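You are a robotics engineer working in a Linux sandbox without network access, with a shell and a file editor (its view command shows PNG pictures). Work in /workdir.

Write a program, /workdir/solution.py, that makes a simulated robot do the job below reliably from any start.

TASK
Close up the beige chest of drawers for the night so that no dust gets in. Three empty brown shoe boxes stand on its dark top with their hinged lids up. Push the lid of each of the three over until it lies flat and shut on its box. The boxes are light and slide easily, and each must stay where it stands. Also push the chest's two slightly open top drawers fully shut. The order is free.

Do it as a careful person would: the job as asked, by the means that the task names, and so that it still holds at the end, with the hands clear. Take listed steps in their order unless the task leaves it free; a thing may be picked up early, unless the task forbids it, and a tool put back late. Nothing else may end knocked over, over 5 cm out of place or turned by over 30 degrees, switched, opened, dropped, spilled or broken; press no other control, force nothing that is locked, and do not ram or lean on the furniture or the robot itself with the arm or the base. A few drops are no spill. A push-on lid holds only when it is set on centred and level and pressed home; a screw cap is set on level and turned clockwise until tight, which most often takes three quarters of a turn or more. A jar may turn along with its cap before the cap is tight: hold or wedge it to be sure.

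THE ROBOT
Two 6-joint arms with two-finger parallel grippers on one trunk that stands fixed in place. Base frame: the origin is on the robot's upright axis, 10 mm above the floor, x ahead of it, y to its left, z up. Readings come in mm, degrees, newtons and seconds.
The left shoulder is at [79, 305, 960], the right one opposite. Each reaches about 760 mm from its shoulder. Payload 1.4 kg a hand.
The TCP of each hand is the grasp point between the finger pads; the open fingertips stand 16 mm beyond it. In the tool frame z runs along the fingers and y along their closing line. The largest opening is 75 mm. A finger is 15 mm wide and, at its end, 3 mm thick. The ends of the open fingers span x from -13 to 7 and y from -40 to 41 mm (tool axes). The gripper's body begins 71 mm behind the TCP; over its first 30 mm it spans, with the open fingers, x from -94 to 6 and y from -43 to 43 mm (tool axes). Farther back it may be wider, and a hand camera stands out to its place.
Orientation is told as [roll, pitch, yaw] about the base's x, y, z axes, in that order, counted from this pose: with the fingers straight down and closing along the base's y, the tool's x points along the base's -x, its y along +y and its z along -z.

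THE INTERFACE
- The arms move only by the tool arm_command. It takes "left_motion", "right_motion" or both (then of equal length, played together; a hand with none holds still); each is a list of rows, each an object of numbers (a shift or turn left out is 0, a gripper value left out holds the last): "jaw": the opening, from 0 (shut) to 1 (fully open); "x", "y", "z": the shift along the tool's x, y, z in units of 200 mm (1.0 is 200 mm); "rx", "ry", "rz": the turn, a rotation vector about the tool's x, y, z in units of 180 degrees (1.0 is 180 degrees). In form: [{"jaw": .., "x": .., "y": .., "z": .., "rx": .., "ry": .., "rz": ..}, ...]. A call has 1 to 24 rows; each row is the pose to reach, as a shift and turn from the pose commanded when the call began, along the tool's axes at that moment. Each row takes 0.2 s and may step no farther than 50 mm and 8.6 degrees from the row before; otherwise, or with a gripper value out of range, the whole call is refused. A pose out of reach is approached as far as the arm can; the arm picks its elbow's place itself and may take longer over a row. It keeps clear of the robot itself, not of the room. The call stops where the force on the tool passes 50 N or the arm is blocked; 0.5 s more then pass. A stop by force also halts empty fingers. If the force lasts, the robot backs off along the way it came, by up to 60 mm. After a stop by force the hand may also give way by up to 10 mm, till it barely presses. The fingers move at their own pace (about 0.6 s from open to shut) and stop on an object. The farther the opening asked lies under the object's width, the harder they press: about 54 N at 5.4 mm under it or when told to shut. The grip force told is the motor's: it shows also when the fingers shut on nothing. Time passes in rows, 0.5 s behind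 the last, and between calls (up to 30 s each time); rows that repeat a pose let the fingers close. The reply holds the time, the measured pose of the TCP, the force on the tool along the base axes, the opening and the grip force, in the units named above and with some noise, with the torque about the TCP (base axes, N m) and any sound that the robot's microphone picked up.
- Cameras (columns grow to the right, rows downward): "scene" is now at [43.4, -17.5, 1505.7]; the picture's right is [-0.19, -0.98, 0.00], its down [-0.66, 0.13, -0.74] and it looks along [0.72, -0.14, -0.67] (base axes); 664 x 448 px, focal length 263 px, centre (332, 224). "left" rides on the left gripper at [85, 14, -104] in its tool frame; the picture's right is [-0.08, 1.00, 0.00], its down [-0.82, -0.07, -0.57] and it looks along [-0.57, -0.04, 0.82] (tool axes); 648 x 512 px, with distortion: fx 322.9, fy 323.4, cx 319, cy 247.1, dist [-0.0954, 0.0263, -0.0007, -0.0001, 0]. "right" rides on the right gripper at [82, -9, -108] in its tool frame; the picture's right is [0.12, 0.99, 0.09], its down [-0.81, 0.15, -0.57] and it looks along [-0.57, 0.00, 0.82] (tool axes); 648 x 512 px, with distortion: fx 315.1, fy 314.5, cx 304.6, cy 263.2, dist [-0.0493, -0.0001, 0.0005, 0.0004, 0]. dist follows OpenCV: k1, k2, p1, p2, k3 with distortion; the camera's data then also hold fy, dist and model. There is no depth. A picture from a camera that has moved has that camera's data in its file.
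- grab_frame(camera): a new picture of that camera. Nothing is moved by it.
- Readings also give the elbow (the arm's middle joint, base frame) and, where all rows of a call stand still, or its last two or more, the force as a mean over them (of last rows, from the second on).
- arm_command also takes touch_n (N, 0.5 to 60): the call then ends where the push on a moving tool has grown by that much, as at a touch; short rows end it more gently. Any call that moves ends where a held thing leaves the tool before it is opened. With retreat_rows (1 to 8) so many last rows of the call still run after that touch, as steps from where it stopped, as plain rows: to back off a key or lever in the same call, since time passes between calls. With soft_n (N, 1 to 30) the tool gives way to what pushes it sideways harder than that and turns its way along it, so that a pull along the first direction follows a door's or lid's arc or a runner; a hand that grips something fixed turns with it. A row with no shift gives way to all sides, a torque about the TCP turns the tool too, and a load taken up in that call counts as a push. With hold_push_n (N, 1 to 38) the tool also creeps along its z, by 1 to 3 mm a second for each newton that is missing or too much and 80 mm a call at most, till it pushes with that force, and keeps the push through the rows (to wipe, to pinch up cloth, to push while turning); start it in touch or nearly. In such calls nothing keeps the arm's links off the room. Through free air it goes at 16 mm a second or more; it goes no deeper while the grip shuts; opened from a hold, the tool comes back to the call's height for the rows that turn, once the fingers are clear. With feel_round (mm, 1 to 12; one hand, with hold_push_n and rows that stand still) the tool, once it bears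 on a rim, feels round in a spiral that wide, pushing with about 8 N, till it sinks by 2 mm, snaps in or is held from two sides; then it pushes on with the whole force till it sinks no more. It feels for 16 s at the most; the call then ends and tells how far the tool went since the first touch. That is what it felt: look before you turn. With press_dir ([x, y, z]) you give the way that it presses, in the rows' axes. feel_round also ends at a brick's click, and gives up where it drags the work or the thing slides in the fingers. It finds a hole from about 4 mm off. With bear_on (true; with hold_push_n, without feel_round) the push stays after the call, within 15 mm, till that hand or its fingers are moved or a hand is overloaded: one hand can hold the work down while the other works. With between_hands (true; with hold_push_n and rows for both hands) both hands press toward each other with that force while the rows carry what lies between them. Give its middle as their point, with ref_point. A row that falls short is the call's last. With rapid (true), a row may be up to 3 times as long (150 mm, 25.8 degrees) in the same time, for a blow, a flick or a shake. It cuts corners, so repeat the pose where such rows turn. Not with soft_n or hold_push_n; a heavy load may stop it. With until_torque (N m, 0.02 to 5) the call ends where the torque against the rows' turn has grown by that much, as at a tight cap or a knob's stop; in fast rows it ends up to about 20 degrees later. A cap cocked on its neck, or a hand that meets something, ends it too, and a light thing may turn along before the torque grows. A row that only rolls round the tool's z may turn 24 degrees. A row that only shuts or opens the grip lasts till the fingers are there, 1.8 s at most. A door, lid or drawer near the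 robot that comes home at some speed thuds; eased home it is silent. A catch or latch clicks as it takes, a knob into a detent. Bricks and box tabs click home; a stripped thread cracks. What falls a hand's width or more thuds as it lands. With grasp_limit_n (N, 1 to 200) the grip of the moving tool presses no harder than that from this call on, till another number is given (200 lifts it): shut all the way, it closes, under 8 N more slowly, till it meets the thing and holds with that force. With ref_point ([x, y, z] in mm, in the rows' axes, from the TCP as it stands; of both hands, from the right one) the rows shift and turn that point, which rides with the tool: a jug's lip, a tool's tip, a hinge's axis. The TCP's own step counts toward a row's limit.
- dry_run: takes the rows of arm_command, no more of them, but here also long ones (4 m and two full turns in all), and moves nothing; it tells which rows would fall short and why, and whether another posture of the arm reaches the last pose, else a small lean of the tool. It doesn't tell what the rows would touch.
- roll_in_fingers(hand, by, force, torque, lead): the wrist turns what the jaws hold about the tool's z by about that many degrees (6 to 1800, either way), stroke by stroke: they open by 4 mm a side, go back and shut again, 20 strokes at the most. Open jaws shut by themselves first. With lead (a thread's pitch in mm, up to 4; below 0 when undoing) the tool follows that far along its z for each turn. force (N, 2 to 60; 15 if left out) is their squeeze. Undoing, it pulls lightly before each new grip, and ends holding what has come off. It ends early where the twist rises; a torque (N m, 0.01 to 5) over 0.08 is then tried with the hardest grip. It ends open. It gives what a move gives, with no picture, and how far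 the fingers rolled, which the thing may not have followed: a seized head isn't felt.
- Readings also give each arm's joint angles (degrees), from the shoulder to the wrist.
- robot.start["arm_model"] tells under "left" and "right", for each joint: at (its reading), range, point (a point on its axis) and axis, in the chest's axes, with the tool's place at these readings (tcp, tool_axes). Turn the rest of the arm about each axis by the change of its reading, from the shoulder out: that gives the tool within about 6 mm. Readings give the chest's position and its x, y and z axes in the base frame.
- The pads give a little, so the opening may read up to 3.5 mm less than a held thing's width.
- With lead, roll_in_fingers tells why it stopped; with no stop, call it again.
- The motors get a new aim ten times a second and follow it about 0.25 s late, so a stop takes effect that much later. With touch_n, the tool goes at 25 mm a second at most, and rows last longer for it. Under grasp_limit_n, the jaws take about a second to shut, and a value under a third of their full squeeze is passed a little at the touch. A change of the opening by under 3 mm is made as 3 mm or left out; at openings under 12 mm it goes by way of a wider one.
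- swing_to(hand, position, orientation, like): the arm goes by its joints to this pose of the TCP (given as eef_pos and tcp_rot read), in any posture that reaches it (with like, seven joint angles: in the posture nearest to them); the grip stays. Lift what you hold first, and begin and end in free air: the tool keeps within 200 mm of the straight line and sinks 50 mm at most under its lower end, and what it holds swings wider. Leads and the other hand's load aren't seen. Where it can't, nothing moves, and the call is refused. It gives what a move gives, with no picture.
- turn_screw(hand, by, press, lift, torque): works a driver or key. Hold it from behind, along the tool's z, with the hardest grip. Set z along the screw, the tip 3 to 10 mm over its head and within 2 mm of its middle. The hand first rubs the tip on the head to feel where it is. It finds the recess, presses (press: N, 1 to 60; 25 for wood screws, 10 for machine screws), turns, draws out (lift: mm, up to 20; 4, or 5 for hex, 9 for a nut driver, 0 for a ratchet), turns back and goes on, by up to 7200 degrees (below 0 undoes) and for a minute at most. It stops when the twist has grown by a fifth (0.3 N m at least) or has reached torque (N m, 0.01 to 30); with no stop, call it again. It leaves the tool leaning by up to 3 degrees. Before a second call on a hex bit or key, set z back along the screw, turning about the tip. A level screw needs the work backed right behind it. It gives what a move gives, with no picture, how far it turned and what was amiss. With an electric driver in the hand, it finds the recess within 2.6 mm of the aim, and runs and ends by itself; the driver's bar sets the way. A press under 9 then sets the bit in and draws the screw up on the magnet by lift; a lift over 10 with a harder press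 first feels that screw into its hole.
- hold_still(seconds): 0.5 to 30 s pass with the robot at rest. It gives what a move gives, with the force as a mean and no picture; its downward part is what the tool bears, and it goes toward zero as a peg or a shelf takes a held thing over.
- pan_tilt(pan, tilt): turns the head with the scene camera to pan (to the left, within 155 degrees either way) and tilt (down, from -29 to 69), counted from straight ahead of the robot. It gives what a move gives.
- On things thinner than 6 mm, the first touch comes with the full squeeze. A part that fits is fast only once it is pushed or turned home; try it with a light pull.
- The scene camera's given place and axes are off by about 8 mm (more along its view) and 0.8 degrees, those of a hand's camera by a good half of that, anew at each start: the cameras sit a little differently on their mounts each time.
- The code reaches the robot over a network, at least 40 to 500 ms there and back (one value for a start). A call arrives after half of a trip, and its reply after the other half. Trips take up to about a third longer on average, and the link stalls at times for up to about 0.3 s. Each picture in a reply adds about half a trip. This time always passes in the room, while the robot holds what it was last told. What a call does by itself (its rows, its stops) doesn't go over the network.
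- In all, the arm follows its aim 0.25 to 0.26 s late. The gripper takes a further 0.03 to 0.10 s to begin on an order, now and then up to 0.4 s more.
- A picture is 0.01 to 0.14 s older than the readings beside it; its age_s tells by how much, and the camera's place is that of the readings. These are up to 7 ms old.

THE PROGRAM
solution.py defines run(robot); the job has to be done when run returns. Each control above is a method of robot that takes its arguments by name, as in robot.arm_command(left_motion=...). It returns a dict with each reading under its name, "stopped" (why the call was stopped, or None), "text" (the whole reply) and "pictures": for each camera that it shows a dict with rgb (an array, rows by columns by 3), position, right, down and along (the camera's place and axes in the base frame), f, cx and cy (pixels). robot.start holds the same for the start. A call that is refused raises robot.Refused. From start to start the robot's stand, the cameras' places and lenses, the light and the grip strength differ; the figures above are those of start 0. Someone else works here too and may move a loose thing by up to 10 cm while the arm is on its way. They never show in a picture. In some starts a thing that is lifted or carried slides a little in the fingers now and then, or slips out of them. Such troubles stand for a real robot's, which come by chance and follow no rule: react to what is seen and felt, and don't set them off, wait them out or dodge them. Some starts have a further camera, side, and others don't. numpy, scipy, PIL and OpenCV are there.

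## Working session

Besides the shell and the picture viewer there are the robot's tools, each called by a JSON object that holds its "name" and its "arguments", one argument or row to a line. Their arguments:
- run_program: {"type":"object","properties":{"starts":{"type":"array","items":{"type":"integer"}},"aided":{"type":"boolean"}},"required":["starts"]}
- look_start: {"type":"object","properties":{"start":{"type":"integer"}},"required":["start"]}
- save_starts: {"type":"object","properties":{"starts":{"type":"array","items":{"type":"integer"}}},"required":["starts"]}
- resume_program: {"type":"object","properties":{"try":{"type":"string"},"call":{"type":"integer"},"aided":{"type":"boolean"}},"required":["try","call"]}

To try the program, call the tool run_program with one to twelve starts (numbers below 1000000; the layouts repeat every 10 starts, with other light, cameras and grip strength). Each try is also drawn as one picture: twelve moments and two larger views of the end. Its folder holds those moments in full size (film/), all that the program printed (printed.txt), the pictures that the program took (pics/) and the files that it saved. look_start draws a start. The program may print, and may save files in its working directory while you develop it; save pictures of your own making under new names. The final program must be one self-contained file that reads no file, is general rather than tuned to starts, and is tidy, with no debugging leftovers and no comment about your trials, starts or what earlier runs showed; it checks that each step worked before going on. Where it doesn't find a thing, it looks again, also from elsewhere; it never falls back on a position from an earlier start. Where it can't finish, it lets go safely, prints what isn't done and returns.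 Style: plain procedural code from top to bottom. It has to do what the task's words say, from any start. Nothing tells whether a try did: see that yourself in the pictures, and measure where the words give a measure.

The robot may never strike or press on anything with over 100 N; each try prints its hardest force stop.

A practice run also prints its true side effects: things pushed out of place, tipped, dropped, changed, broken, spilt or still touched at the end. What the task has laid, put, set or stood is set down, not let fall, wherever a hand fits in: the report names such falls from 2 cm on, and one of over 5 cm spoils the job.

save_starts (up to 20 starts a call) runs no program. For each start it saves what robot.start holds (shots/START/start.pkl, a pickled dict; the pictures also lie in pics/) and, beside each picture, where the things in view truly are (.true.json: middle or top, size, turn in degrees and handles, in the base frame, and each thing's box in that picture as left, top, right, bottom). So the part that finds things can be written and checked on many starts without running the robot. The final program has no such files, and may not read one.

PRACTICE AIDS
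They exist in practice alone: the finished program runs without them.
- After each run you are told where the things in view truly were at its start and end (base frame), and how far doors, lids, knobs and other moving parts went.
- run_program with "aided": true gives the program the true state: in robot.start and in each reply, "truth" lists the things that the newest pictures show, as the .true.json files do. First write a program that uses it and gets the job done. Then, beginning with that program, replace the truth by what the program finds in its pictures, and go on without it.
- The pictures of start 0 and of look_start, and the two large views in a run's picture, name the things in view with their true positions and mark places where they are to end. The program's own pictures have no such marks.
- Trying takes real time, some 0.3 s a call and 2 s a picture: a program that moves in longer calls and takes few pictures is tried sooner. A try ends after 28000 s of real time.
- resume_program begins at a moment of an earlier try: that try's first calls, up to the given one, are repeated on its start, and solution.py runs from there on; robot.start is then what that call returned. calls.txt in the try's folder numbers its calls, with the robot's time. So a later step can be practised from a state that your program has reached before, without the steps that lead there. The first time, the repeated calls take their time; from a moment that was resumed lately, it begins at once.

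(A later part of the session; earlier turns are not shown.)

{"name": "run_program", "arguments": {
  "starts": [2909,2010,26,27,41,44,48,53],
  "aided": true
}}

```text
start 2909: the program ran to its end; ended at 319 s after 151 calls; force stops 0; side effects: none; picture: runs/028_start2909/film.png
truly, at the start (base frame, mm): size thirty-five praia box lid middle [574.0, 206.0, 1171.0], turned to 89.9 degrees (shut 0.0, open 165.0); size thirty-seven praia box lid middle [572.0, -143.0, 1186.0], turned to 93.0 degrees (shut 0.0, open 165.0); size thirty-six praia box lid middle [584.0, -89.0, 1169.0], turned to 101.8 degrees (shut 0.0, open 165.0); insole chest second column first drawer middle [579.0, -206.0, 789.0], slid to 57.4 (shut 0.0, open 402.0); insole chest first column first drawer middle [575.0, 260.0, 789.0], slid to 57.4 (shut 0.0, open 402.0); insole middle [559.0, -322.0, 736.0], turned -177.0 degrees; shoe box middle [578.0, -241.0, 1011.0], turned 4.0 degrees; insole middle [558.0, -207.0, 736.0], turned -179.0 degrees; shoe box middle [573.0, 299.0, 1003.0], turned -180.0 degrees; insole middle [557.0, -92.0, 736.0], turned -178.0 degrees; insole middle [553.0, 375.0, 736.0], turned -178.0 degrees
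truly, at the end (base frame, mm): size thirty-five praia box lid middle [568.0, 308.0, 1053.0], turned to -0.0 degrees (shut 0.0, open 165.0); size thirty-seven praia box lid middle [583.0, -257.0, 1068.0], turned to -0.0 degrees (shut 0.0, open 165.0); size thirty-six praia box lid middle [586.0, 43.0, 1053.0], turned to -0.0 degrees (shut 0.0, open 165.0); insole chest second column first drawer middle [636.0, -206.0, 789.0], slid to -0.0 (shut 0.0, open 402.0); insole chest first column first drawer middle [632.0, 261.0, 789.0], slid to -0.0 (shut 0.0, open 402.0)
truly, parts that move: size thirty-five praia box lid turns from 0 (shut) to 165 (open) degrees: 89.9 at the start, -0 to 89.9 on the way, -0 at the end; size thirty-seven praia box lid turns from 0 (shut) to 165 (open) degrees: 93 at the start, -0 to 93 on the way, -0 at the end; size thirty-six praia box lid turns from 0 (shut) to 165 (open) degrees: 101.8 at the start, -0 to 102.2 on the way, -0 at the end; insole chest second column first drawer slides from 0 (shut) to 402 (open) mm: 57.4 at the start, -0 to 57.4 on the way, -0 at the end; insole chest first column first drawer slides from 0 (shut) to 402 (open) mm: 57.4 at the start, -0 to 57.4 on the way, -0 at the end; insole chest first column second drawer slides from 0 (shut) to 402 (open) mm: 0 at the start, 0 to 0 on the way, 0 at the end; insole chest second column second drawer slides from 0 (shut) to 402 (open) mm: 0 at the start, 0 to 0 on the way, 0 at the end
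END [-0. -0.] [-0. -0. -0.] moved [11.   4.4  3. ] yaw [-3.4 -1.7  1.8]

start 2010: the program ran to its end; ended at 323 s after 140 calls; force stops 0; side effects: none; picture: runs/028_start2010/film.png
truly, at the start (base frame, mm): size thirty-five praia box lid middle [591.0, 78.0, 1219.0], turned to 85.2 degrees (shut 0.0, open 165.0); size thirty-seven praia box lid middle [546.0, -271.0, 1235.0], turned to 93.0 degrees (shut 0.0, open 165.0); size thirty-six praia box lid middle [575.0, -218.0, 1219.0], turned to 90.1 degrees (shut 0.0, open 165.0); insole chest second column first drawer middle [547.0, -360.0, 820.0], slid to 60.0 (shut 0.0, open 420.0); insole chest first column first drawer middle [605.0, 125.0, 820.0], slid to 60.0 (shut 0.0, open 420.0); soda crystals tub middle [447.0, -615.0, 1053.0], turned -8.0 degrees; lid middle [447.0, -615.0, 1114.0], turned -8.0 degrees; shoe box middle [541.0, -374.0, 1052.0], turned -3.0 degrees; insole middle [512.0, -476.0, 765.0], turned 176.0 degrees; shoe box middle [614.0, 161.0, 1044.0], turned 165.0 degrees; insole middle [526.0, -357.0, 765.0], turned 174.0 degrees; insole middle [598.0, 246.0, 765.0], turned 174.0 degrees
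truly, at the end (base frame, mm): size thirty-five praia box lid middle [621.0, 178.0, 1096.0], turned to -0.0 degrees (shut 0.0, open 165.0); size thirty-seven praia box lid middle [551.0, -392.0, 1112.0], turned to -0.0 degrees (shut 0.0, open 165.0); size thirty-six praia box lid middle [576.0, -105.0, 1096.0], turned to -0.0 degrees (shut 0.0, open 165.0); insole chest second column first drawer middle [607.0, -367.0, 820.0], slid to -0.0 (shut 0.0, open 420.0); insole chest first column first drawer middle [665.0, 118.0, 820.0], slid to -0.0 (shut 0.0, open 420.0); soda crystals tub middle [447.0, -615.0, 1053.0], turned -8.0 degrees; lid middle [447.0, -615.0, 1114.0], turned -8.0 degrees
truly, parts that move: size thirty-five praia box lid turns from 0 (shut) to 165 (open) degrees: 85.2 at the start, -0 to 85.2 on the way, -0 at the end; size thirty-seven praia box lid turns from 0 (shut) to 165 (open) degrees: 93 at the start, -0 to 93 on the way, -0 at the end; size thirty-six praia box lid turns from 0 (shut) to 165 (open) degrees: 90.1 at the start, -0 to 90.1 on the way, -0 at the end; insole chest second column first drawer slides from 0 (shut) to 420 (open) mm: 60 at the start, -0 to 60 on the way, -0 at the end; insole chest first column first drawer slides from 0 (shut) to 420 (open) mm: 60 at the start, -0 to 60 on the way, -0 at the end; insole chest first column second drawer slides from 0 (shut) to 420 (open) mm: 0 at the start, 0 to 0 on the way, 0 at the end; insole chest third column first drawer slides from 0 (shut) to 420 (open) mm: 0 at the start, 0 to 0 on the way, 0 at the end; insole chest second column second drawer slides from 0 (shut) to 420 (open) mm: 0 at the start, 0 to 0 on the way, 0 at the end
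END [-0. -0.] [-0. -0. -0.] moved [ 0.6  2.3 11.2] yaw [-3.1 -1.1  1.7]

start 26: the program ran to its end; ended at 284 s after 138 calls; force stops 0; side effects: none; picture: runs/028_start26/film.png
truly, at the start (base frame, mm): size thirty-five praia box lid middle [548.0, 464.0, 1143.0], turned to 87.1 degrees (shut 0.0, open 165.0); size thirty-seven praia box lid middle [552.0, 93.0, 1156.0], turned to 79.9 degrees (shut 0.0, open 165.0); size thirty-six praia box lid middle [553.0, 193.0, 1143.0], turned to 85.5 degrees (shut 0.0, open 165.0); insole chest second column first drawer middle [559.0, 55.0, 775.0], slid to 55.4 (shut 0.0, open 388.0); insole chest first column first drawer middle [544.0, 506.0, 775.0], slid to 55.4 (shut 0.0, open 388.0); shoe box middle [542.0, 548.0, 982.0], turned -176.0 degrees; insole chest third column first drawer middle [629.0, -393.0, 775.0], slid to 0.0 (shut 0.0, open 388.0); insole middle [542.0, -56.0, 724.0], turned -175.0 degrees; shoe box middle [551.0, 274.0, 982.0], turned -178.0 degrees; shoe box middle [561.0, 23.0, 989.0], turned 8.0 degrees; insole middle [524.0, 505.0, 724.0], turned -179.0 degrees; insole middle [528.0, 394.0, 724.0], turned -179.0 degrees; insole middle [521.0, 616.0, 724.0], turned -177.0 degrees; insole middle [539.0, 55.0, 724.0], turned -177.0 degrees
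truly, at the end (base frame, mm): size thirty-five praia box lid middle [534.0, 560.0, 1030.0], turned to -0.0 degrees (shut 0.0, open 165.0); size thirty-seven praia box lid middle [559.0, 2.0, 1045.0], turned to -0.0 degrees (shut 0.0, open 165.0); size thirty-six praia box lid middle [555.0, 289.0, 1030.0], turned to -0.0 degrees (shut 0.0, open 165.0); insole chest second column first drawer middle [614.0, 57.0, 775.0], slid to -0.0 (shut 0.0, open 388.0); insole chest first column first drawer middle [599.0, 507.0, 775.0], slid to -0.0 (shut 0.0, open 388.0)
truly, parts that move: size thirty-five praia box lid turns from 0 (shut) to 165 (open) degrees: 87.1 at the start, -0 to 87.1 on the way, -0 at the end; size thirty-seven praia box lid turns from 0 (shut) to 165 (open) degrees: 79.9 at the start, -0 to 79.9 on the way, -0 at the end; size thirty-six praia box lid turns from 0 (shut) to 165 (open) degrees: 85.5 at the start, -0 to 85.5 on the way, -0 at the end; insole chest second column first drawer slides from 0 (shut) to 388 (open) mm: 55.4 at the start, -0 to 55.4 on the way, -0 at the end; insole chest first column first drawer slides from 0 (shut) to 388 (open) mm: 55.4 at the start, -0 to 55.4 on the way, -0 at the end; insole chest third column first drawer slides from 0 (shut) to 388 (open) mm: 0 at the start, 0 to 0 on the way, 0 at the end; insole chest first column second drawer slides from 0 (shut) to 388 (open) mm: 0 at the start, 0 to 0 on the way, 0 at the end; insole chest third column second drawer slides from 0 (shut) to 388 (open) mm: 0 at the start, 0 to 0 on the way, 0 at the end
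END [-0. -0.] [-0. -0. -0.] moved [8.  4.1 8.2] yaw [-3.4 -3.4  3.5]

start 27: the program ran to its end; ended at 290 s after 140 calls; force stops 0; side effects: none; picture: runs/028_start27/film.png
truly, at the start (base frame, mm): size thirty-five praia box lid middle [594.0, -130.0, 1263.0], turned to 91.8 degrees (shut 0.0, open 165.0); size thirty-seven praia box lid middle [583.0, -514.0, 1277.0], turned to 80.1 degrees (shut 0.0, open 165.0); size thirty-six praia box lid middle [600.0, -424.0, 1263.0], turned to 91.1 degrees (shut 0.0, open 165.0); insole chest second column first drawer middle [579.0, -568.0, 854.0], slid to 61.5 (shut 0.0, open 431.0); insole chest first column first drawer middle [593.0, -68.0, 854.0], slid to 61.5 (shut 0.0, open 431.0); shoe box middle [576.0, -592.0, 1091.0], turned -5.0 degrees; shoe box middle [594.0, -323.0, 1083.0], turned -176.0 degrees; insole middle [560.0, -445.0, 797.0], turned 179.0 degrees; insole middle [557.0, -568.0, 797.0], turned 179.0 degrees; insole middle [574.0, 55.0, 797.0], turned 180.0 degrees; shoe box middle [601.0, -27.0, 1083.0], turned 176.0 degrees
truly, at the end (base frame, mm): size thirty-five praia box lid middle [601.0, -21.0, 1137.0], turned to -0.0 degrees (shut 0.0, open 165.0); size thirty-seven praia box lid middle [576.0, -590.0, 1153.0], turned to -0.0 degrees (shut 0.0, open 165.0); size thirty-six praia box lid middle [592.0, -310.0, 1137.0], turned to -0.0 degrees (shut 0.0, open 165.0); insole chest second column first drawer middle [641.0, -570.0, 854.0], slid to 0.0 (shut 0.0, open 431.0); insole chest first column first drawer middle [654.0, -70.0, 854.0], slid to -0.0 (shut 0.0, open 431.0)
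truly, parts that move: size thirty-five praia box lid turns from 0 (shut) to 165 (open) degrees: 91.8 at the start, -0 to 91.8 on the way, -0 at the end; size thirty-seven praia box lid turns from 0 (shut) to 165 (open) degrees: 80.1 at the start, -0 to 80.1 on the way, -0 at the end; size thirty-six praia box lid turns from 0 (shut) to 165 (open) degrees: 91.1 at the start, -0 to 91.1 on the way, -0 at the end; insole chest second column first drawer slides from 0 (shut) to 431 (open) mm: 61.5 at the start, -0 to 61.5 on the way, 0 at the end; insole chest first column first drawer slides from 0 (shut) to 431 (open) mm: 61.5 at the start, -0 to 61.5 on the way, -0 at the end; insole chest first column second drawer slides from 0 (shut) to 431 (open) mm: 0 at the start, 0 to 0 on the way, 0 at the end; insole chest second column second drawer slides from 0 (shut) to 431 (open) mm: 0 at the start, 0 to 0 on the way, 0 at the end
END [-0.  0.] [-0. -0. -0.] moved [13.2  6.5 20.9] yaw [ 0.  -2.3  1.1]

start 41: the program ran to its end; ended at 303 s after 147 calls; force stops 0; side effects: none; picture: runs/028_start41/film.png
truly, at the start (base frame, mm): size thirty-five praia box lid middle [610.0, 347.0, 1176.0], turned to 97.0 degrees (shut 0.0, open 165.0); size thirty-seven praia box lid middle [581.0, 21.0, 1192.0], turned to 87.6 degrees (shut 0.0, open 165.0); size thirty-six praia box lid middle [569.0, 92.0, 1177.0], turned to 96.0 degrees (shut 0.0, open 165.0); insole chest second column first drawer middle [557.0, -43.0, 796.0], slid to 57.3 (shut 0.0, open 401.0); insole chest first column first drawer middle [612.0, 419.0, 796.0], slid to 57.3 (shut 0.0, open 401.0); shoe box middle [591.0, 195.0, 1010.0], turned 168.0 degrees; shoe box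 middle [620.0, 453.0, 1010.0], turned 174.0 degrees; soda crystals tub middle [583.0, -324.0, 1018.0], turned 29.0 degrees; lid middle [583.0, -324.0, 1077.0], turned 29.0 degrees; insole middle [578.0, 308.0, 743.0], turned 172.0 degrees; insole chest third column first drawer middle [558.0, -513.0, 796.0], slid to 0.0 (shut 0.0, open 401.0); insole middle [592.0, 422.0, 743.0], turned 172.0 degrees; insole middle [550.0, 73.0, 743.0], turned 174.0 degrees; shoe box middle [564.0, -65.0, 1017.0], turned -11.0 degrees
truly, at the end (base frame, mm): size thirty-five praia box lid middle [615.0, 449.0, 1060.0], turned to -0.0 degrees (shut 0.0, open 165.0); size thirty-seven praia box lid middle [562.0, -62.0, 1075.0], turned to -0.0 degrees (shut 0.0, open 165.0); size thirty-six praia box lid middle [570.0, 206.0, 1060.0], turned to -0.0 degrees (shut 0.0, open 165.0); insole chest second column first drawer middle [614.0, -50.0, 796.0], slid to -0.0 (shut 0.0, open 401.0); insole chest first column first drawer middle [669.0, 413.0, 796.0], slid to -0.0 (shut 0.0, open 401.0); shoe last middle [-346.0, 482.0, 1022.0], turned -97.0 degrees; shoe last middle [-346.0, 484.0, 1112.0], turned 83.0 degrees
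truly, parts that move: size thirty-five praia box lid turns from 0 (shut) to 165 (open) degrees: 97 at the start, -0 to 97 on the way, -0 at the end; size thirty-seven praia box lid turns from 0 (shut) to 165 (open) degrees: 87.6 at the start, -0 to 87.6 on the way, -0 at the end; size thirty-six praia box lid turns from 0 (shut) to 165 (open) degrees: 96 at the start, -0 to 96 on the way, -0 at the end; insole chest second column first drawer slides from 0 (shut) to 401 (open) mm: 57.3 at the start, -0 to 57.3 on the way, -0 at the end; insole chest first column first drawer slides from 0 (shut) to 401 (open) mm: 57.3 at the start, -0 to 57.3 on the way, -0 at the end; insole chest third column first drawer slides from 0 (shut) to 401 (open) mm: 0 at the start, 0 to 0 on the way, 0 at the end; insole chest first column second drawer slides from 0 (shut) to 401 (open) mm: 0 at the start, 0 to 0 on the way, 0 at the end; insole chest second column second drawer slides from 0 (shut) to 401 (open) mm: 0 at the start, 0 to 0 on the way, 0 at the end
END [-0. -0.] [-0. -0. -0.] moved [23.6 26.9 21. ] yaw [-6.4 -3.6  4.1]

start 44: the program ran to its end; ended at 317 s after 144 calls; force stops 0; side effects: none; picture: runs/028_start44/film.png
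truly, at the start (base frame, mm): size thirty-five praia box lid middle [649.0, 381.0, 1177.0], turned to 90.7 degrees (shut 0.0, open 165.0); size thirty-seven praia box lid middle [622.0, 41.0, 1193.0], turned to 93.0 degrees (shut 0.0, open 165.0); size thirty-six praia box lid middle [636.0, 121.0, 1177.0], turned to 89.3 degrees (shut 0.0, open 165.0); insole chest second column first drawer middle [604.0, -28.0, 794.0], slid to 57.6 (shut 0.0, open 403.0); insole chest first column first drawer middle [650.0, 438.0, 794.0], slid to 57.6 (shut 0.0, open 403.0); insole middle [572.0, -141.0, 741.0], turned 177.0 degrees; insole middle [618.0, 325.0, 741.0], turned 173.0 degrees; shoe box middle [632.0, 213.0, 1009.0], turned -178.0 degrees; insole chest third column first drawer middle [616.0, -500.0, 794.0], slid to 0.0 (shut 0.0, open 403.0); insole middle [629.0, 440.0, 741.0], turned 173.0 degrees; insole middle [595.0, 88.0, 741.0], turned 175.0 degrees; kitchen roll middle [637.0, -393.0, 1068.0], turned -72.0 degrees; shoe box middle [602.0, -56.0, 1017.0], turned -12.0 degrees; shoe box middle [655.0, 475.0, 1009.0], turned 176.0 degrees; insole middle [583.0, -26.0, 741.0], turned 175.0 degrees
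truly, at the end (base frame, mm): size thirty-five praia box lid middle [655.0, 491.0, 1059.0], turned to -0.0 degrees (shut 0.0, open 165.0); size thirty-seven praia box lid middle [598.0, -73.0, 1075.0], turned to -0.0 degrees (shut 0.0, open 165.0); size thirty-six praia box lid middle [632.0, 230.0, 1059.0], turned to -0.0 degrees (shut 0.0, open 165.0); insole chest second column first drawer middle [661.0, -34.0, 794.0], slid to -0.0 (shut 0.0, open 403.0); insole chest first column first drawer middle [707.0, 433.0, 794.0], slid to -0.0 (shut 0.0, open 403.0)
truly, parts that move: size thirty-five praia box lid turns from 0 (shut) to 165 (open) degrees: 90.7 at the start, -0 to 90.7 on the way, -0 at the end; size thirty-seven praia box lid turns from 0 (shut) to 165 (open) degrees: 93 at the start, -0 to 93 on the way, -0 at the end; size thirty-six praia box lid turns from 0 (shut) to 165 (open) degrees: 89.3 at the start, -0 to 89.3 on the way, -0 at the end; insole chest second column first drawer slides from 0 (shut) to 403 (open) mm: 57.6 at the start, -0 to 57.6 on the way, -0 at the end; insole chest first column first drawer slides from 0 (shut) to 403 (open) mm: 57.6 at the start, -0 to 57.6 on the way, -0 at the end; insole chest third column first drawer slides from 0 (shut) to 403 (open) mm: 0 at the start, 0 to 0 on the way, 0 at the end; insole chest first column second drawer slides from 0 (shut) to 403 (open) mm: 0 at the start, 0 to 0 on the way, 0 at the end; insole chest second column second drawer slides from 0 (shut) to 403 (open) mm: 0 at the start, 0 to 0 on the way, 0 at the end
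END [-0. -0.] [-0. -0. -0.] moved [3.1 1.  0.2] yaw [ 0.6  0.6 -0.6]

start 48: the program ran to its end; ended at 349 s after 149 calls; force stops 0; side effects: none; picture: runs/028_start48/film.png
truly, at the start (base frame, mm): size thirty-five praia box lid middle [659.0, 182.0, 1172.0], turned to 86.0 degrees (shut 0.0, open 165.0); size thirty-seven praia box lid middle [648.0, -153.0, 1186.0], turned to 100.1 degrees (shut 0.0, open 165.0); size thirty-six praia box lid middle [646.0, -102.0, 1172.0], turned to 96.0 degrees (shut 0.0, open 165.0); insole chest second column first drawer middle [652.0, -240.0, 794.0], slid to 56.8 (shut 0.0, open 398.0); insole chest first column first drawer middle [659.0, 222.0, 794.0], slid to 56.8 (shut 0.0, open 398.0); insole middle [630.0, -353.0, 742.0], turned -178.0 degrees; insole middle [632.0, -240.0, 742.0], turned -180.0 degrees; shoe box middle [649.0, -265.0, 1014.0], turned 1.0 degrees; insole middle [641.0, 336.0, 742.0], turned -180.0 degrees; shoe box middle [662.0, 266.0, 1006.0], turned 178.0 degrees; insole middle [639.0, 223.0, 742.0], turned 178.0 degrees; insole middle [634.0, -126.0, 742.0], turned -180.0 degrees; insole middle [637.0, 109.0, 742.0], turned 178.0 degrees; water bottle middle [669.0, -498.0, 1056.0], turned -118.0 degrees
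truly, at the end (base frame, mm): size thirty-five praia box lid middle [650.0, 269.0, 1056.0], turned to -0.0 degrees (shut 0.0, open 165.0); size thirty-seven praia box lid middle [650.0, -280.0, 1071.0], turned to -0.0 degrees (shut 0.0, open 165.0); size thirty-six praia box lid middle [652.0, 7.0, 1056.0], turned to -0.0 degrees (shut 0.0, open 165.0); insole chest second column first drawer middle [709.0, -241.0, 794.0], slid to -0.0 (shut 0.0, open 398.0); insole chest first column first drawer middle [716.0, 222.0, 794.0], slid to -0.0 (shut 0.0, open 398.0)
truly, parts that move: size thirty-five praia box lid turns from 0 (shut) to 165 (open) degrees: 86 at the start, -0 to 86 on the way, -0 at the end; size thirty-seven praia box lid turns from 0 (shut) to 165 (open) degrees: 100.1 at the start, -0 to 100.2 on the way, -0 at the end; size thirty-six praia box lid turns from 0 (shut) to 165 (open) degrees: 96 at the start, -0 to 96 on the way, -0 at the end; insole chest second column first drawer slides from 0 (shut) to 398 (open) mm: 56.8 at the start, -0 to 56.8 on the way, -0 at the end; insole chest first column first drawer slides from 0 (shut) to 398 (open) mm: 56.8 at the start, -0 to 56.8 on the way, -0 at the end; insole chest first column second drawer slides from 0 (shut) to 398 (open) mm: 0 at the start, 0 to 0 on the way, 0 at the end; insole chest second column second drawer slides from 0 (shut) to 398 (open) mm: 0 at the start, 0 to 0 on the way, 0 at the end
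END [-0. -0.] [-0. -0. -0.] moved [19.3 15.5  3.2] yaw [-0.6  0.6  1.7]

start 53: the program ran to its end; ended at 307 s after 146 calls; force stops 0; side effects: none; picture: runs/028_start53/film.png
truly, at the start (base frame, mm): size thirty-five praia box lid middle [538.0, 368.0, 1185.0], turned to 108.0 degrees (shut 0.0, open 165.0); size thirty-seven praia box lid middle [541.0, 65.0, 1205.0], turned to 93.0 degrees (shut 0.0, open 165.0); size thirty-six praia box lid middle [534.0, 136.0, 1190.0], turned to 89.9 degrees (shut 0.0, open 165.0); insole chest second column first drawer middle [520.0, -5.0, 804.0], slid to 58.0 (shut 0.0, open 406.0); insole chest first column first drawer middle [548.0, 466.0, 804.0], slid to 58.0 (shut 0.0, open 406.0); shoe box middle [544.0, 498.0, 1021.0], turned 177.0 degrees; insole chest third column first drawer middle [550.0, -479.0, 804.0], slid to 0.0 (shut 0.0, open 406.0)
truly, at the end (base frame, mm): size thirty-five praia box lid middle [546.0, 516.0, 1071.0], turned to -0.0 degrees (shut 0.0, open 165.0); size thirty-seven praia box lid middle [532.0, -55.0, 1087.0], turned to -0.0 degrees (shut 0.0, open 165.0); size thirty-six praia box lid middle [539.0, 246.0, 1071.0], turned to -0.0 degrees (shut 0.0, open 165.0); insole chest second column first drawer middle [578.0, -9.0, 804.0], slid to -0.0 (shut 0.0, open 406.0); insole chest first column first drawer middle [606.0, 462.0, 804.0], slid to -0.0 (shut 0.0, open 406.0)
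truly, parts that move: size thirty-five praia box lid turns from 0 (shut) to 165 (open) degrees: 108 at the start, -0 to 108 on the way, -0 at the end; size thirty-seven praia box lid turns from 0 (shut) to 165 (open) degrees: 93 at the start, -0 to 93 on the way, -0 at the end; size thirty-six praia box lid turns from 0 (shut) to 165 (open) degrees: 89.9 at the start, -0 to 89.9 on the way, -0 at the end; insole chest second column first drawer slides from 0 (shut) to 406 (open) mm: 58 at the start, -0 to 58 on the way, -0 at the end; insole chest first column first drawer slides from 0 (shut) to 406 (open) mm: 58 at the start, -0 to 58 on the way, -0 at the end; insole chest third column first drawer slides from 0 (shut) to 406 (open) mm: 0 at the start, 0 to 0 on the way, 0 at the end; insole chest first column second drawer slides from 0 (shut) to 406 (open) mm: 0 at the start, 0 to 0 on the way, 0 at the end; insole chest second column second drawer slides from 0 (shut) to 406 (open) mm: 0 at the start, 0 to 0 on the way, 0 at the end
END [-0. -0.] [-0. -0. -0.] moved [1.  4.4 9.9] yaw [-0.6 -1.7  1.1]
```

```bash
cd /workdir; python dev/brief2.py '028_*'
```

```text
## 028_start2010
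tip_lid 0 0 l 85°(0,0,0) S96[-28,9,0] S89 75°(1,-6,-2) 71°(-2,13,-5) 48°(-5,1,-2) 40°(-9,9,-3) 30°(-9,10,-4) 29°(-9,10,-4) 
tip_lid 1 0 r 90°(0,0,0) S97[2,2,-3] S98 90°(0,-2,1) 80°(-1,-1,0) 65°(-2,3,-1) 51°(-4,4,-2) 39°(-3,2,-1)^3 39°(-3,1,-1) 31°(-3,1,-1) 
tip_lid 2 0 r 93°(5,0,-1) S97[0,1,-7] S100 93°(5,3,0) 80°(7,7,1) 65°(7,3,1) 51°(5,4,2) 36°(5,3,2) 31°(5,3,2) 
press_lid 0 0 l 29°(-9,10,-4) -0°(-2,8,-3) -0°(-4,7,-3) -0°(-5,8,-3) 
press_lid 1 0 r 31°(-3,1,-1) -0°(-3,1,-1) 
press_lid 2 0 r 31°(5,3,2) -0°(6,2,2) -0°(8,2,2) 
## 028_start26
tip_lid 0 0 l 87°(0,0,0) S96[-9,6,-3] S99 87°(0,2,-1) 78°(-1,-4,-2) 64°(-6,-2,-2) 55°(-9,10,-4) 34°(-12,4,-3) 
tip_lid 1 0 l 86°(0,0,0) S96[-4,-2,-1] S96 86°(1,0,0) 82°(1,5,-1)^3 66°(0,6,-2)^3 52°(-1,7,-2)^3 40°(-4,8,-3)^4 40°(-4,6,-3) 34°(-4,8,-4) 
tip_lid 2 0 r 80°(0,0,0) S96[25,-2,-16] S99 65°(-3,0,3) 52°(-4,6,3) 37°(-4,6,2) 37°(-5,7,2) 34°(-8,10,3) 34°(-7,10,3) 34°(-12,12,4) 
press_lid 0 0 l 34°(-12,4,-3) -0°(-13,4,-3) -0°(-12,4,-3) 
press_lid 1 0 l 34°(-4,8,-4) -0°(-4,6,-3) -0°(-2,6,-3) 
press_lid 2 0 l 34°(-12,12,4) -0°(-12,13,4) 
## 028_start27
tip_lid 0 0 r 92°(0,0,0) S96[-11,15,-5] S96 86°(0,-16,1) 76°(0,-14,0) 58°(-1,-13,0) 45°(-1,-13,0) 36°(-1,-13,0) 30°(-1,-13,0) 
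tip_lid 1 0 r 91°(0,0,0) S96[-12,6,-3] S96 74°(-1,-13,0) 59°(-2,-13,0) 44°(-4,-3,-2) 32°(-7,1,-2) 28°(-7,1,-2) 
tip_lid 2 0 r 80°(0,0,0) S92[-20,0,-5] S97 80°(0,-2,-1) 60°(-3,-18,1) 47°(-3,-18,1) 33°(-3,-18,1) 25°(-3,-18,1) 
press_lid 0 0 r 30°(-1,-13,0) -0°(-1,-13,0) 
press_lid 1 0 r 28°(-7,1,-2) -0°(-7,1,-2) 
press_lid 2 0 r 25°(-3,-18,1) -0°(-3,-18,1) 
## 028_start2909
tip_lid 0 0 l 90°(0,0,0) S97[-42,6,9] S100 90°(0,3,-1) 78°(-1,-2,-2) 64°(-5,0,-2) 50°(-10,4,-2) 39°(-14,0,-3) 34°(-14,0,-3) 
tip_lid 1 0 r 102°(0,0,0) S95[4,-4,5] S93 102°(0,-1,0) 81°(1,2,-1) 67°(-1,6,-2) 50°(-1,2,-2) 37°(0,2,-2) 30°(0,3,-2) 
tip_lid 2 0 r 93°(0,0,0) S95[3,2,8] S94 93°(0,4,1) 81°(2,11,2) 65°(-1,7,3) 50°(-2,3,2) 37°(-2,4,2)^3 37°(-2,2,2) 28°(-2,2,2) 
press_lid 0 0 l 34°(-14,0,-3) -0°(-14,0,-3) -0°(-12,0,-3) 
press_lid 1 0 r 30°(0,3,-2) -0°(0,1,-2) -0°(1,2,-2) 
press_lid 2 0 r 28°(-2,2,2) -0°(-2,2,2) -0°(-1,2,2) 
## 028_start41
tip_lid 0 0 l 97°(0,0,0) S96[11,4,-3] S98 97°(0,-2,0) 77°(-9,-12,-4)^6 69°(-14,-5,-5)^5 51°(-16,-3,-6)^8 35°(-15,1,-6)^14 33°(-16,-6,-6) 28°(-16,-6,-6) 28°(-17,-6,-6) 
tip_lid 1 0 l 96°(0,0,0) S97[11,-8,-3] S94 82°(-11,8,-5) 62°(-17,-2,-3) 52°(-22,6,-5) 33°(-30,-3,-4) 32°(-30,-3,-4) 
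tip_lid 2 0 l 88°(0,0,0) S93[11,-3,-5] S96 88°(0,-2,-1) 77°(-5,-11,3) 66°(-7,-7,3)^8 48°(-8,-6,4)^8 wNone 33°(-8,-3,4)^10 wNone 32°(-9,-10,4) 27°(-9,-10,4) 26°(-9,-10,4) 
press_lid 0 0 l 28°(-17,-6,-6) -0°(-17,-6,-6) 
press_lid 1 0 l 32°(-30,-3,-4) -0°(-30,-3,-4) 
press_lid 2 0 l 26°(-9,-10,4) -0°(-9,-10,4) 
## 028_start44
tip_lid 0 0 l 91°(0,0,0) S97[-5,18,-3] S98 91°(0,-3,1) 79°(0,-4,1) 63°(0,-4,1) 48°(0,-4,1) 37°(0,-4,1) 29°(0,-4,1) 
tip_lid 1 0 l 89°(0,0,0) S98[-4,12,-6] S98 89°(0,-1,1) 80°(1,-2,1) 62°(1,-2,1) 48°(1,-2,1) 36°(1,-2,1) 31°(1,-2,1) 
tip_lid 2 0 l 93°(0,0,0) S96[-2,13,-6] S98 93°(1,-2,-1) 80°(1,-3,-1) 63°(1,-3,-1) 50°(1,-3,-1) 37°(1,-3,-1) 30°(1,-3,-1) 
press_lid 0 0 l 29°(0,-4,1) -0°(0,-4,1) 
press_lid 1 0 l 31°(1,-2,1) -0°(1,-2,1) 
press_lid 2 0 l 30°(1,-3,-1) -0°(1,-2,-1) 
## 028_start48
tip_lid 0 0 l 86°(0,0,0) S95[-6,12,6] S99 75°(0,-8,1) 74°(-8,22,-4) 45°(-9,-7,1) 36°(-12,-14,-1) 35°(-12,-14,-1) 32°(-12,-14,-1) 
tip_lid 1 0 l 96°(0,0,0) S95[-5,0,6] S97 96°(1,4,-1) 82°(-3,6,-2) 68°(-5,13,-3) 43°(-4,-21,2) 36°(-7,-14,1) 33°(-8,-15,1) 
tip_lid 2 0 r 100°(0,0,0) S97[11,4,-14] S99 100°(0,-3,-1) 83°(0,4,3) 65°(-1,3,3) 50°(0,3,2) 38°(-2,3,2)^3 38°(-2,1,2) 34°(-2,1,2) 
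press_lid 0 0 l 32°(-12,-14,-1) -0°(-12,-14,-1) 
press_lid 1 0 r 33°(-8,-15,1) -0°(-7,-14,1) 
press_lid 2 0 r 34°(-2,1,2) -0°(-2,1,2) 
## 028_start53
tip_lid 0 0 l 108°(0,0,0) S97[-12,1,6] S94 108°(0,-3,1) 99°(0,-3,1) 78°(-1,-1,0) 63°(-1,1,-1) 51°(-1,0,0)^3 39°(0,2,-1)^3 39°(0,0,-1) 30°(0,0,-1) 
tip_lid 1 0 l 90°(0,0,0) S98[-13,-6,4] S92 90°(0,-1,0) 83°(0,10,-2) 65°(-1,3,-2) 50°(-1,3,-2) 36°(-2,2,-2) 30°(-2,2,-2) 
tip_lid 2 0 l 93°(0,0,0) S96[-16,0,3] S98 92°(0,0,0) 79°(1,0,1) 64°(0,2,1) 50°(0,2,1) 37°(0,2,1) 32°(0,2,1) 30°(0,2,1) 
press_lid 0 0 l 30°(0,0,-1) -0°(0,1,-1) 
press_lid 1 0 l 30°(-2,2,-2) -0°(1,2,-2) 
press_lid 2 0 l 30°(0,2,1) -0°(0,2,1) -0°(1,2,1) -0°(8,6,1) 
```

```bash
cd /workdir/dev; cat mk.sh; wc -l a_geom.py b_model.py c_arm.py f_match.py g_find.py d_plan.py e_move.py h_act.py; cat e_move.py h_act.py
```

```text
cd /workdir/dev; cat a_geom.py b_model.py c_arm.py f_match.py g_find.py d_plan.py e_move.py h_act.py "$@" > ../solution.py
   50 a_geom.py
   96 b_model.py
  212 c_arm.py
  184 f_match.py
  239 g_find.py
   75 d_plan.py
   91 e_move.py
  238 h_act.py
 1185 total
# ---------------------------------------------------------------- moving
#
# `rig` holds the "robot", its newest reply ("reading") and its two "arms".

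def read_pose(reading, hand):
    axes = Rotation.from_euler("xyz", reading[hand + "_tcp_rot"], degrees=True).as_matrix() @ FINGERS_DOWN
    return np.array(reading[hand + "_eef_pos"], float), axes


def displaced(pose, error):
    """A hand's pose moved by error[:3] (mm) and turned about its wrist by error[3:] (degrees, base axes)."""
    axes = Rotation.from_rotvec(error[3:], degrees=True).as_matrix() @ pose[1]
    return pose[0] + error[:3] + (axes - pose[1]) @ WRIST_TO_TCP, axes


def true_pose(arm):
    return displaced(arm["aim"], arm["error"])


def note_true_pose(arm, pose):
    arm["error"][3:] = Rotation.from_matrix(pose[1] @ arm["aim"][1].T).as_rotvec(degrees=True)
    arm["error"][:3] += pose[0] - true_pose(arm)[0]


def pose_line(a, b, step):
    """Poses from a (left out) to b, at most `step` mm and a few degrees apart."""
    twist = Rotation.from_matrix(a[1].T @ b[1]).as_rotvec()
    count = int(max(np.linalg.norm(b[0] - a[0]) / step, np.degrees(np.linalg.norm(twist)) / 7)) + 1
    return [(a[0] + (b[0] - a[0]) * t, a[1] @ Rotation.from_rotvec(twist * t).as_matrix())
            for t in np.arange(1, count + 1) / count]


def move(rig, arm, poses, step=40, gap=None):
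    """Lead the hand through the poses, `step` mm a row, while its fingers go to `gap`. False if it was stopped."""
    path = [arm["aim"]]
    for pose in poses:
        path += pose_line(path[-1], displaced(pose, -arm["error"]), step)
    if gap is not None:
        arm["gap"] = gap
    for first in range(1, len(path), 24):
        (place, axes), part = arm["aim"], path[first:first + 24]
        steps = [np.r_[(p - place) @ axes / 200, Rotation.from_matrix(axes.T @ r).as_rotvec() / np.pi] for p, r in part]
        rows = [dict(zip(("x", "y", "z", "rx", "ry", "rz"), row.tolist()), jaw=arm["gap"] / 75) for row in steps]
        rig["reading"] = rig["robot"].arm_command(**{arm["name"] + "_motion": rows})
        arm["aim"] = part[-1]
        if rig["reading"]["stopped"]:
            arm["aim"] = read_pose(rig["reading"], arm["name"])
            return False
    return True


def find_way(arm, goal, solids):
    """Poses that lead round the solids to the joint angles `goal`, or None."""
    way = plan_way(arm, inverse(arm, *true_pose(arm)), goal, solids)
    if way is None:
        return None
    tcp, axes, _ = forward(arm, np.vstack([joint_line(a, b, 5.0)[1:] for a, b in zip(way, way[1:])]))
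    return list(zip(tcp, axes))


def travel(rig, arm, way, step=40):
    """Follow a way that ends in free air. False if the hand did not arrive; rows then count from where it is."""
    finished = move(rig, arm, way, step)
    reached = read_pose(rig["reading"], arm["name"])
    if np.linalg.norm(reached[0] - arm["aim"][0]) > 20:
        arm["aim"] = reached
        return False
    return finished


def park(rig, solids):
    """Bring both arms to rest at the sides, with shut fingers. False if one did not get there."""
    robot = rig["robot"]
    for arm in rig["arms"]:
        rest = forward(arm, rest_joints(arm))[:2]
        if np.linalg.norm(true_pose(arm)[0] - rest[0]) < 20:
            continue
        ways = (find_way(arm, rest_joints(arm), solids) for _ in range(3))
        if not any(way and travel(rig, arm, way) for way in ways):
            return False
        move(rig, arm, [rest], gap=0)
        # Rows count from the robot's own last command: one absolute pose makes sure that "aim" is the same.
        place, axes = arm["aim"]
        angles = Rotation.from_matrix(axes @ FINGERS_DOWN).as_euler("xyz", degrees=True)
        try:
            rig["reading"] = robot.swing_to(hand=arm["name"], position=place.tolist(), orientation=angles.tolist())
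        except robot.Refused:
            arm["aim"] = read_pose(rig["reading"], arm["name"])
    return True


# ---------------------------------------------------------------- looking

HEAD = np.array([-40.0, 0.0, 1530.0])

# Corners, in the tool frame, of what a hand's camera sees of the gripper's body and of one shut finger.
BODY_CORNERS = np.array(list(itertools.product((-94, 6), (-45, 45), (-62, -110))))
FINGER_CORNERS = np.array([[10, -2, 16], [10, 5, 16], [-13, -2, 16], [9, 27, -45], [6, 27, -68], [-70, -2, -68]])


def take_view(rig, camera, covers=()):
    return make_view(rig["robot"].grab_frame(camera=camera)["pictures"][camera], covers)


def turn_head(rig, pan, tilt):
    if np.abs(np.subtract(rig["reading"]["head pan, tilt"], (pan, tilt))).max() > 2:
        rig["reading"] = rig["robot"].pan_tilt(pan=float(pan), tilt=float(tilt))


def look(rig, scene, find):
    """The scene measured anew, with its boxes found by `find`, trying several head poses. None if none shows it."""
    origin, axes = chest_frame(scene["chest"])
    x, y, z = origin + axes @ [60, 0, 40] - HEAD
    for aside, lower in ((0, 0), (-18, -5), (18, -5), (-9, 6), (9, 6)):
        turn_head(rig, 0.8 * np.degrees(np.arctan2(y, x)) + aside, np.degrees(np.arctan2(-z, np.hypot(x, y))) + lower)
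        view, fresh = take_view(rig, "scene"), copy.deepcopy(scene)
        fit_chest(view, fresh)
        find_drawers(levelled(view, fresh["tilt"]), fresh)
        if fit_chest(view, fresh) > WELL_SEEN and find(levelled(view, fresh["tilt"]), fresh):
            return fresh
    return None


def survey(rig):
    """Look round till the chest and its boxes are found. None if they are not."""
    for pan, tilt in (rig["reading"]["head pan, tilt"], (0, 45), (25, 45), (-25, 45), (45, 40), (-45, 40)):
        turn_head(rig, pan, tilt)
        scene = find_chest(take_view(rig, "scene"))
        scene = scene and look(rig, scene, find_boxes)
        if scene:
            return scene
    return None


def watch_box(rig, scene, index, arm, guesses):
    """A box as the head camera shows it past the working arm, or None if it is not clearly seen."""
    balls = forward(arm, inverse(arm, *true_pose(arm)))[2]
    arm = [(middle, np.eye(3), np.full(3, radius)) for middle, radius in zip(balls, BALL_RADII)]
    view = levelled(take_view(rig, "scene"), scene["tilt"])
    box, share = fit_box(view, scene["chest"], guesses, hiding_solids(without_box(scene, index)) + arm)
    return box if share > WELL_SEEN else None


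def carried(frame, before, after):
    """Where a frame (place, axes) gets to when it rides on another that goes from `before` to `after`."""
    twist = after[1] @ before[1].T
    return after[0] + twist @ (frame[0] - before[0]), twist @ frame[1]


def sight_hand(rig, scene, index, arm, spread):
    """Find by the hand's camera how the hand truly stands to a box, and note its error. False if that fails."""
    read, finger = read_pose(rig["reading"], arm["name"]), FINGER_CORNERS + [0, arm["gap"] / 2, 0]
    covers = [read[0] + part @ read[1].T for part in (BODY_CORNERS, finger, finger * [1, -1, 1])]
    view = take_view(rig, arm["name"], covers)
    camera = view["place"], view["axes"]
    view["place"], view["axes"] = carried(camera, read, true_pose(arm))
    view = locate_camera(view, scene, index, spread)
    if view is None:
        return False
    note_true_pose(arm, carried(read, camera, (view["place"], view["axes"])))
    return True


# ---------------------------------------------------------------- the steps

SIGHTING_GAP, WIDE_GAP, NARROW_GAP, FORK_GAP = 66.0, 37.0, 22.0, 7.0
FORK_STAGES = (100, 80, 65, 51, 38)
MOST_SLIP = 35.0
DRAWER_SHUT, LID_SHUT, LID_LOW = 2.5, 2.0, 42.0
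DRAWER_FORCES, LID_FORCES = (32, 38, 44), (7, 10, 13)
ATTEMPTS = 3


def set_out(rig, scene, plans):
    """Travel to the first of the plans (arm, pose, ...) that there is a way to, and return it. None on failure."""
    for plan in plans[:10]:
        arm, pose = plan[:2]
        way = find_way(arm, inverse(arm, *pose), scene_solids(scene))
        if way:
            return plan if travel(rig, arm, way) else None
    return None


def push_home(rig, arm, pose, direction, force):
    """Press on from the pose with this force till the fingertip gets no farther."""
    reached = -np.inf
    for _ in range(8):
        place, axes = displaced(read_pose(rig["reading"], arm["name"]), arm["error"])
        advance = min((place + axes @ TIP - pose[0] - pose[1] @ TIP) @ direction, 45)
        if advance < reached + 1:
            return
        reached = advance
        if not move(rig, arm, [pressing(arm, (pose[0] + advance * direction, pose[1]), force * direction)], 7):
            return


def push(rig, scene, choices, direction, force):
    """Push something home with the shut fingertips, along the best of the choices (penalty, stations)."""
    plans = []
    for arm, (penalty, stations) in itertools.product(rig["arms"], choices):
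        cost, poses = plan_stroke(arm, stations)
        unsighted = 0 if arm["error"].any() else 0.5
        if poses:
            plans.append((arm, poses[0], poses, cost + penalty + unsighted))
    plan = set_out(rig, scene, sorted(plans, key=lambda plan: plan[-1]))
    if plan is None:
        return
    arm, _, poses, _ = plan
    if move(rig, arm, [pressing(arm, pose, force / 4 * direction) for pose in poses[1:]], 8):
        push_home(rig, arm, poses[-1], direction, force)
    travel(rig, arm, poses[::-1], 20)


def shut_drawer(rig, scene, index, attempt):
    choices = [(abs(aside) / 400, drawer_stations(scene, index, aside)) for aside in (0, -110, 110, -180, 180)]
    push(rig, scene, choices, chest_frame(scene["chest"])[1][:, 0], DRAWER_FORCES[attempt])


def press_lid(rig, scene, index, attempt):
    choices = [((BOX_LENGTH / 2 - depth) / 80, press_stations(scene, index, depth)) for depth in (135, 100, 65)]
    push(rig, scene, choices, -UP, LID_FORCES[attempt])


def sight_from(rig, scene, index, arm, pose, spread):
    return move(rig, arm, [pose] * 3, 12, SIGHTING_GAP) and sight_hand(rig, scene, index, arm, spread)


def enter_fork(rig, scene, index, arm, slant):
    """Bring the fingers on both sides of a lid. False, with the hand still clear, if the box is not seen in place."""
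    chest, box = scene["chest"], scene["boxes"][index]
    if not sight_from(rig, scene, index, arm, fork_pose(chest, box, FORK_CLEAR, slant), (5, 1)):
        return False
    seen = watch_box(rig, scene, index, arm, [box])
    if seen is not None and np.linalg.norm(seen[:2] - box[:2]) > 12:
        return False
    move(rig, arm, [fork_pose(chest, box, FORK_DEPTH / 2, slant)], 7, WIDE_GAP)
    move(rig, arm, [fork_pose(chest, box, FORK_DEPTH, slant)], 7, NARROW_GAP)
    return True


def roll_lid(rig, scene, index, arm, slant):
    """Push the lid between the fingers over in stages, and keep its box in the scene up to date.

    After each stage the lid shows where the fingers truly are. Any sliding of the box is taken back
    by rolling the hand more or less far ahead.
    """
    chest, start, lead = scene["chest"], scene["boxes"][index], FORK_LEAD
    home, axes, _, _ = box_frames(chest, start)
    move(rig, arm, [fork_pose(chest, start, FORK_DEPTH, slant, ahead) for ahead in (0, 0, 0, 0, lead)], gap=FORK_GAP)
    for angle in [angle for angle in FORK_STAGES if angle < start[ANGLE] - 5]:
        if not move(rig, arm, [fork_pose(chest, with_angle(start, angle), FORK_DEPTH, slant, lead)], 7):
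            return
        expected = with_angle(scene["boxes"][index], angle)
        guesses = [expected + np.r_[slip * axes[:2, 1], np.zeros(5)] for slip in (0, -12, 12)]
        seen = watch_box(rig, scene, index, arm, guesses)
        scene["boxes"][index] = expected if seen is None else seen
        if seen is None:
            continue
        (hinge, _, lid, _), (place, tool) = box_frames(chest, seen), true_pose(arm)
        middle = place + tool @ FORK_MIDDLE
        slip, aside = (hinge - home) @ axes[:, 1], (hinge - middle) @ lid[:, 2] - CARD / 2
        if max(abs(slip), abs(aside)) > MOST_SLIP:
            return
        steepness = np.sin(np.radians(angle))
        skew = (seen[YAW] - start[YAW]) * steepness / 2
        tool = Rotation.from_rotvec(skew * lid[:, 1], degrees=True).as_matrix() @ tool
        note_true_pose(arm, (middle + aside * lid[:, 2] - tool @ FORK_MIDDLE, tool))
        slip_angle = np.degrees(slip * steepness / FORK_RADIUS)
        lead = np.clip(lead + np.median([0, seen[ANGLE] - angle, slip_angle]), 0, 2 * FORK_LEAD)


def leave_fork(rig, scene, index, arm, slant):
    """Draw the fingers off a lid without dragging its box.

    A low lid is first pushed on by the upper finger alone, so that the box cannot be left hanging on the lower one.
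    """
    chest, box = scene["chest"], scene["boxes"][index]
    if box[ANGLE] < FORK_STAGES[-1] + 8:
        move(rig, arm, [fork_pose(chest, box, FORK_DEPTH, slant, radius=FORK_RADIUS + 5)] * 2, 7, NARROW_GAP)
        box = scene["boxes"][index] = with_angle(box, FORK_END)
        move(rig, arm, [fork_pose(chest, box, FORK_DEPTH, slant, 0, (CARD - NARROW_GAP) / 2, FORK_RADIUS - 5)], 7)
    for depth in (FORK_DEPTH, FORK_CLEAR):
        move(rig, arm, [fork_pose(chest, box, depth, slant, behind=2)] * 2, 12, WIDE_GAP)


def tip_lid(rig, scene, index, attempt):
    """Take a raised lid's edge between the fingers, push it over till it is low and draw the fingers off."""
    plan = set_out(rig, scene, plan_fork(scene, index, rig["arms"])[3 * attempt:])
    if plan is None or not sight_from(rig, scene, index, *plan, (20, 3.5)):
        return
    arm = plan[0]
    cost, slant = best_slant(scene, index, arm)
    if np.isfinite(cost) and enter_fork(rig, scene, index, arm, slant):
        scene["tipped"], sighted = index, arm["error"].copy()
        roll_lid(rig, scene, index, arm, slant)
        leave_fork(rig, scene, index, arm, slant)
        arm["error"] = sighted


def steps_left(scene):
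    """What is still open, as (name, action, index), in the order of work: drawers, raised lids, low lids."""
    drawers = [(f"top drawer {index + 1} from the left", shut_drawer, index)
               for index, out in enumerate(scene["drawers"]) if out > DRAWER_SHUT]
    lids = [(f"the lid of box {index + 1} from the left", tip_lid if box[ANGLE] > LID_LOW else press_lid, index)
            for index, box in enumerate(scene["boxes"]) if box[ANGLE] > LID_SHUT]
    return sorted(drawers + lids, key=lambda step: step[1] is press_lid)


def run(robot):
    arms = [{"name": name, "side": side, "aim": read_pose(robot.start, name), "gap": 0.0, "error": np.zeros(6)}
            for name, side in (("left", 1), ("right", -1))]
    rig = {"robot": robot, "reading": robot.start, "arms": arms}
    scene = park(rig, []) and survey(rig)
    if not scene:
        print("Not done: the drawers and lids are untouched, as I could not get a clear view of them.")
        return
    tried = []
    while due := [step for step in steps_left(scene) if tried.count(step) < ATTEMPTS]:
        step = min(due, key=tried.count)
        _, action, index = step
        action(rig, scene, index, tried.count(step))
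        tried.append(step)
        fresh = park(rig, scene_solids(scene)) and look(rig, scene, find_boxes_again)
        if not fresh:
            print("Stopped: I could not get a clear view to check the last step.")
            break
        scene = fresh
    for name, _, _ in steps_left(scene):
        print(f"Not done: {name} was not seen to be shut.")
```

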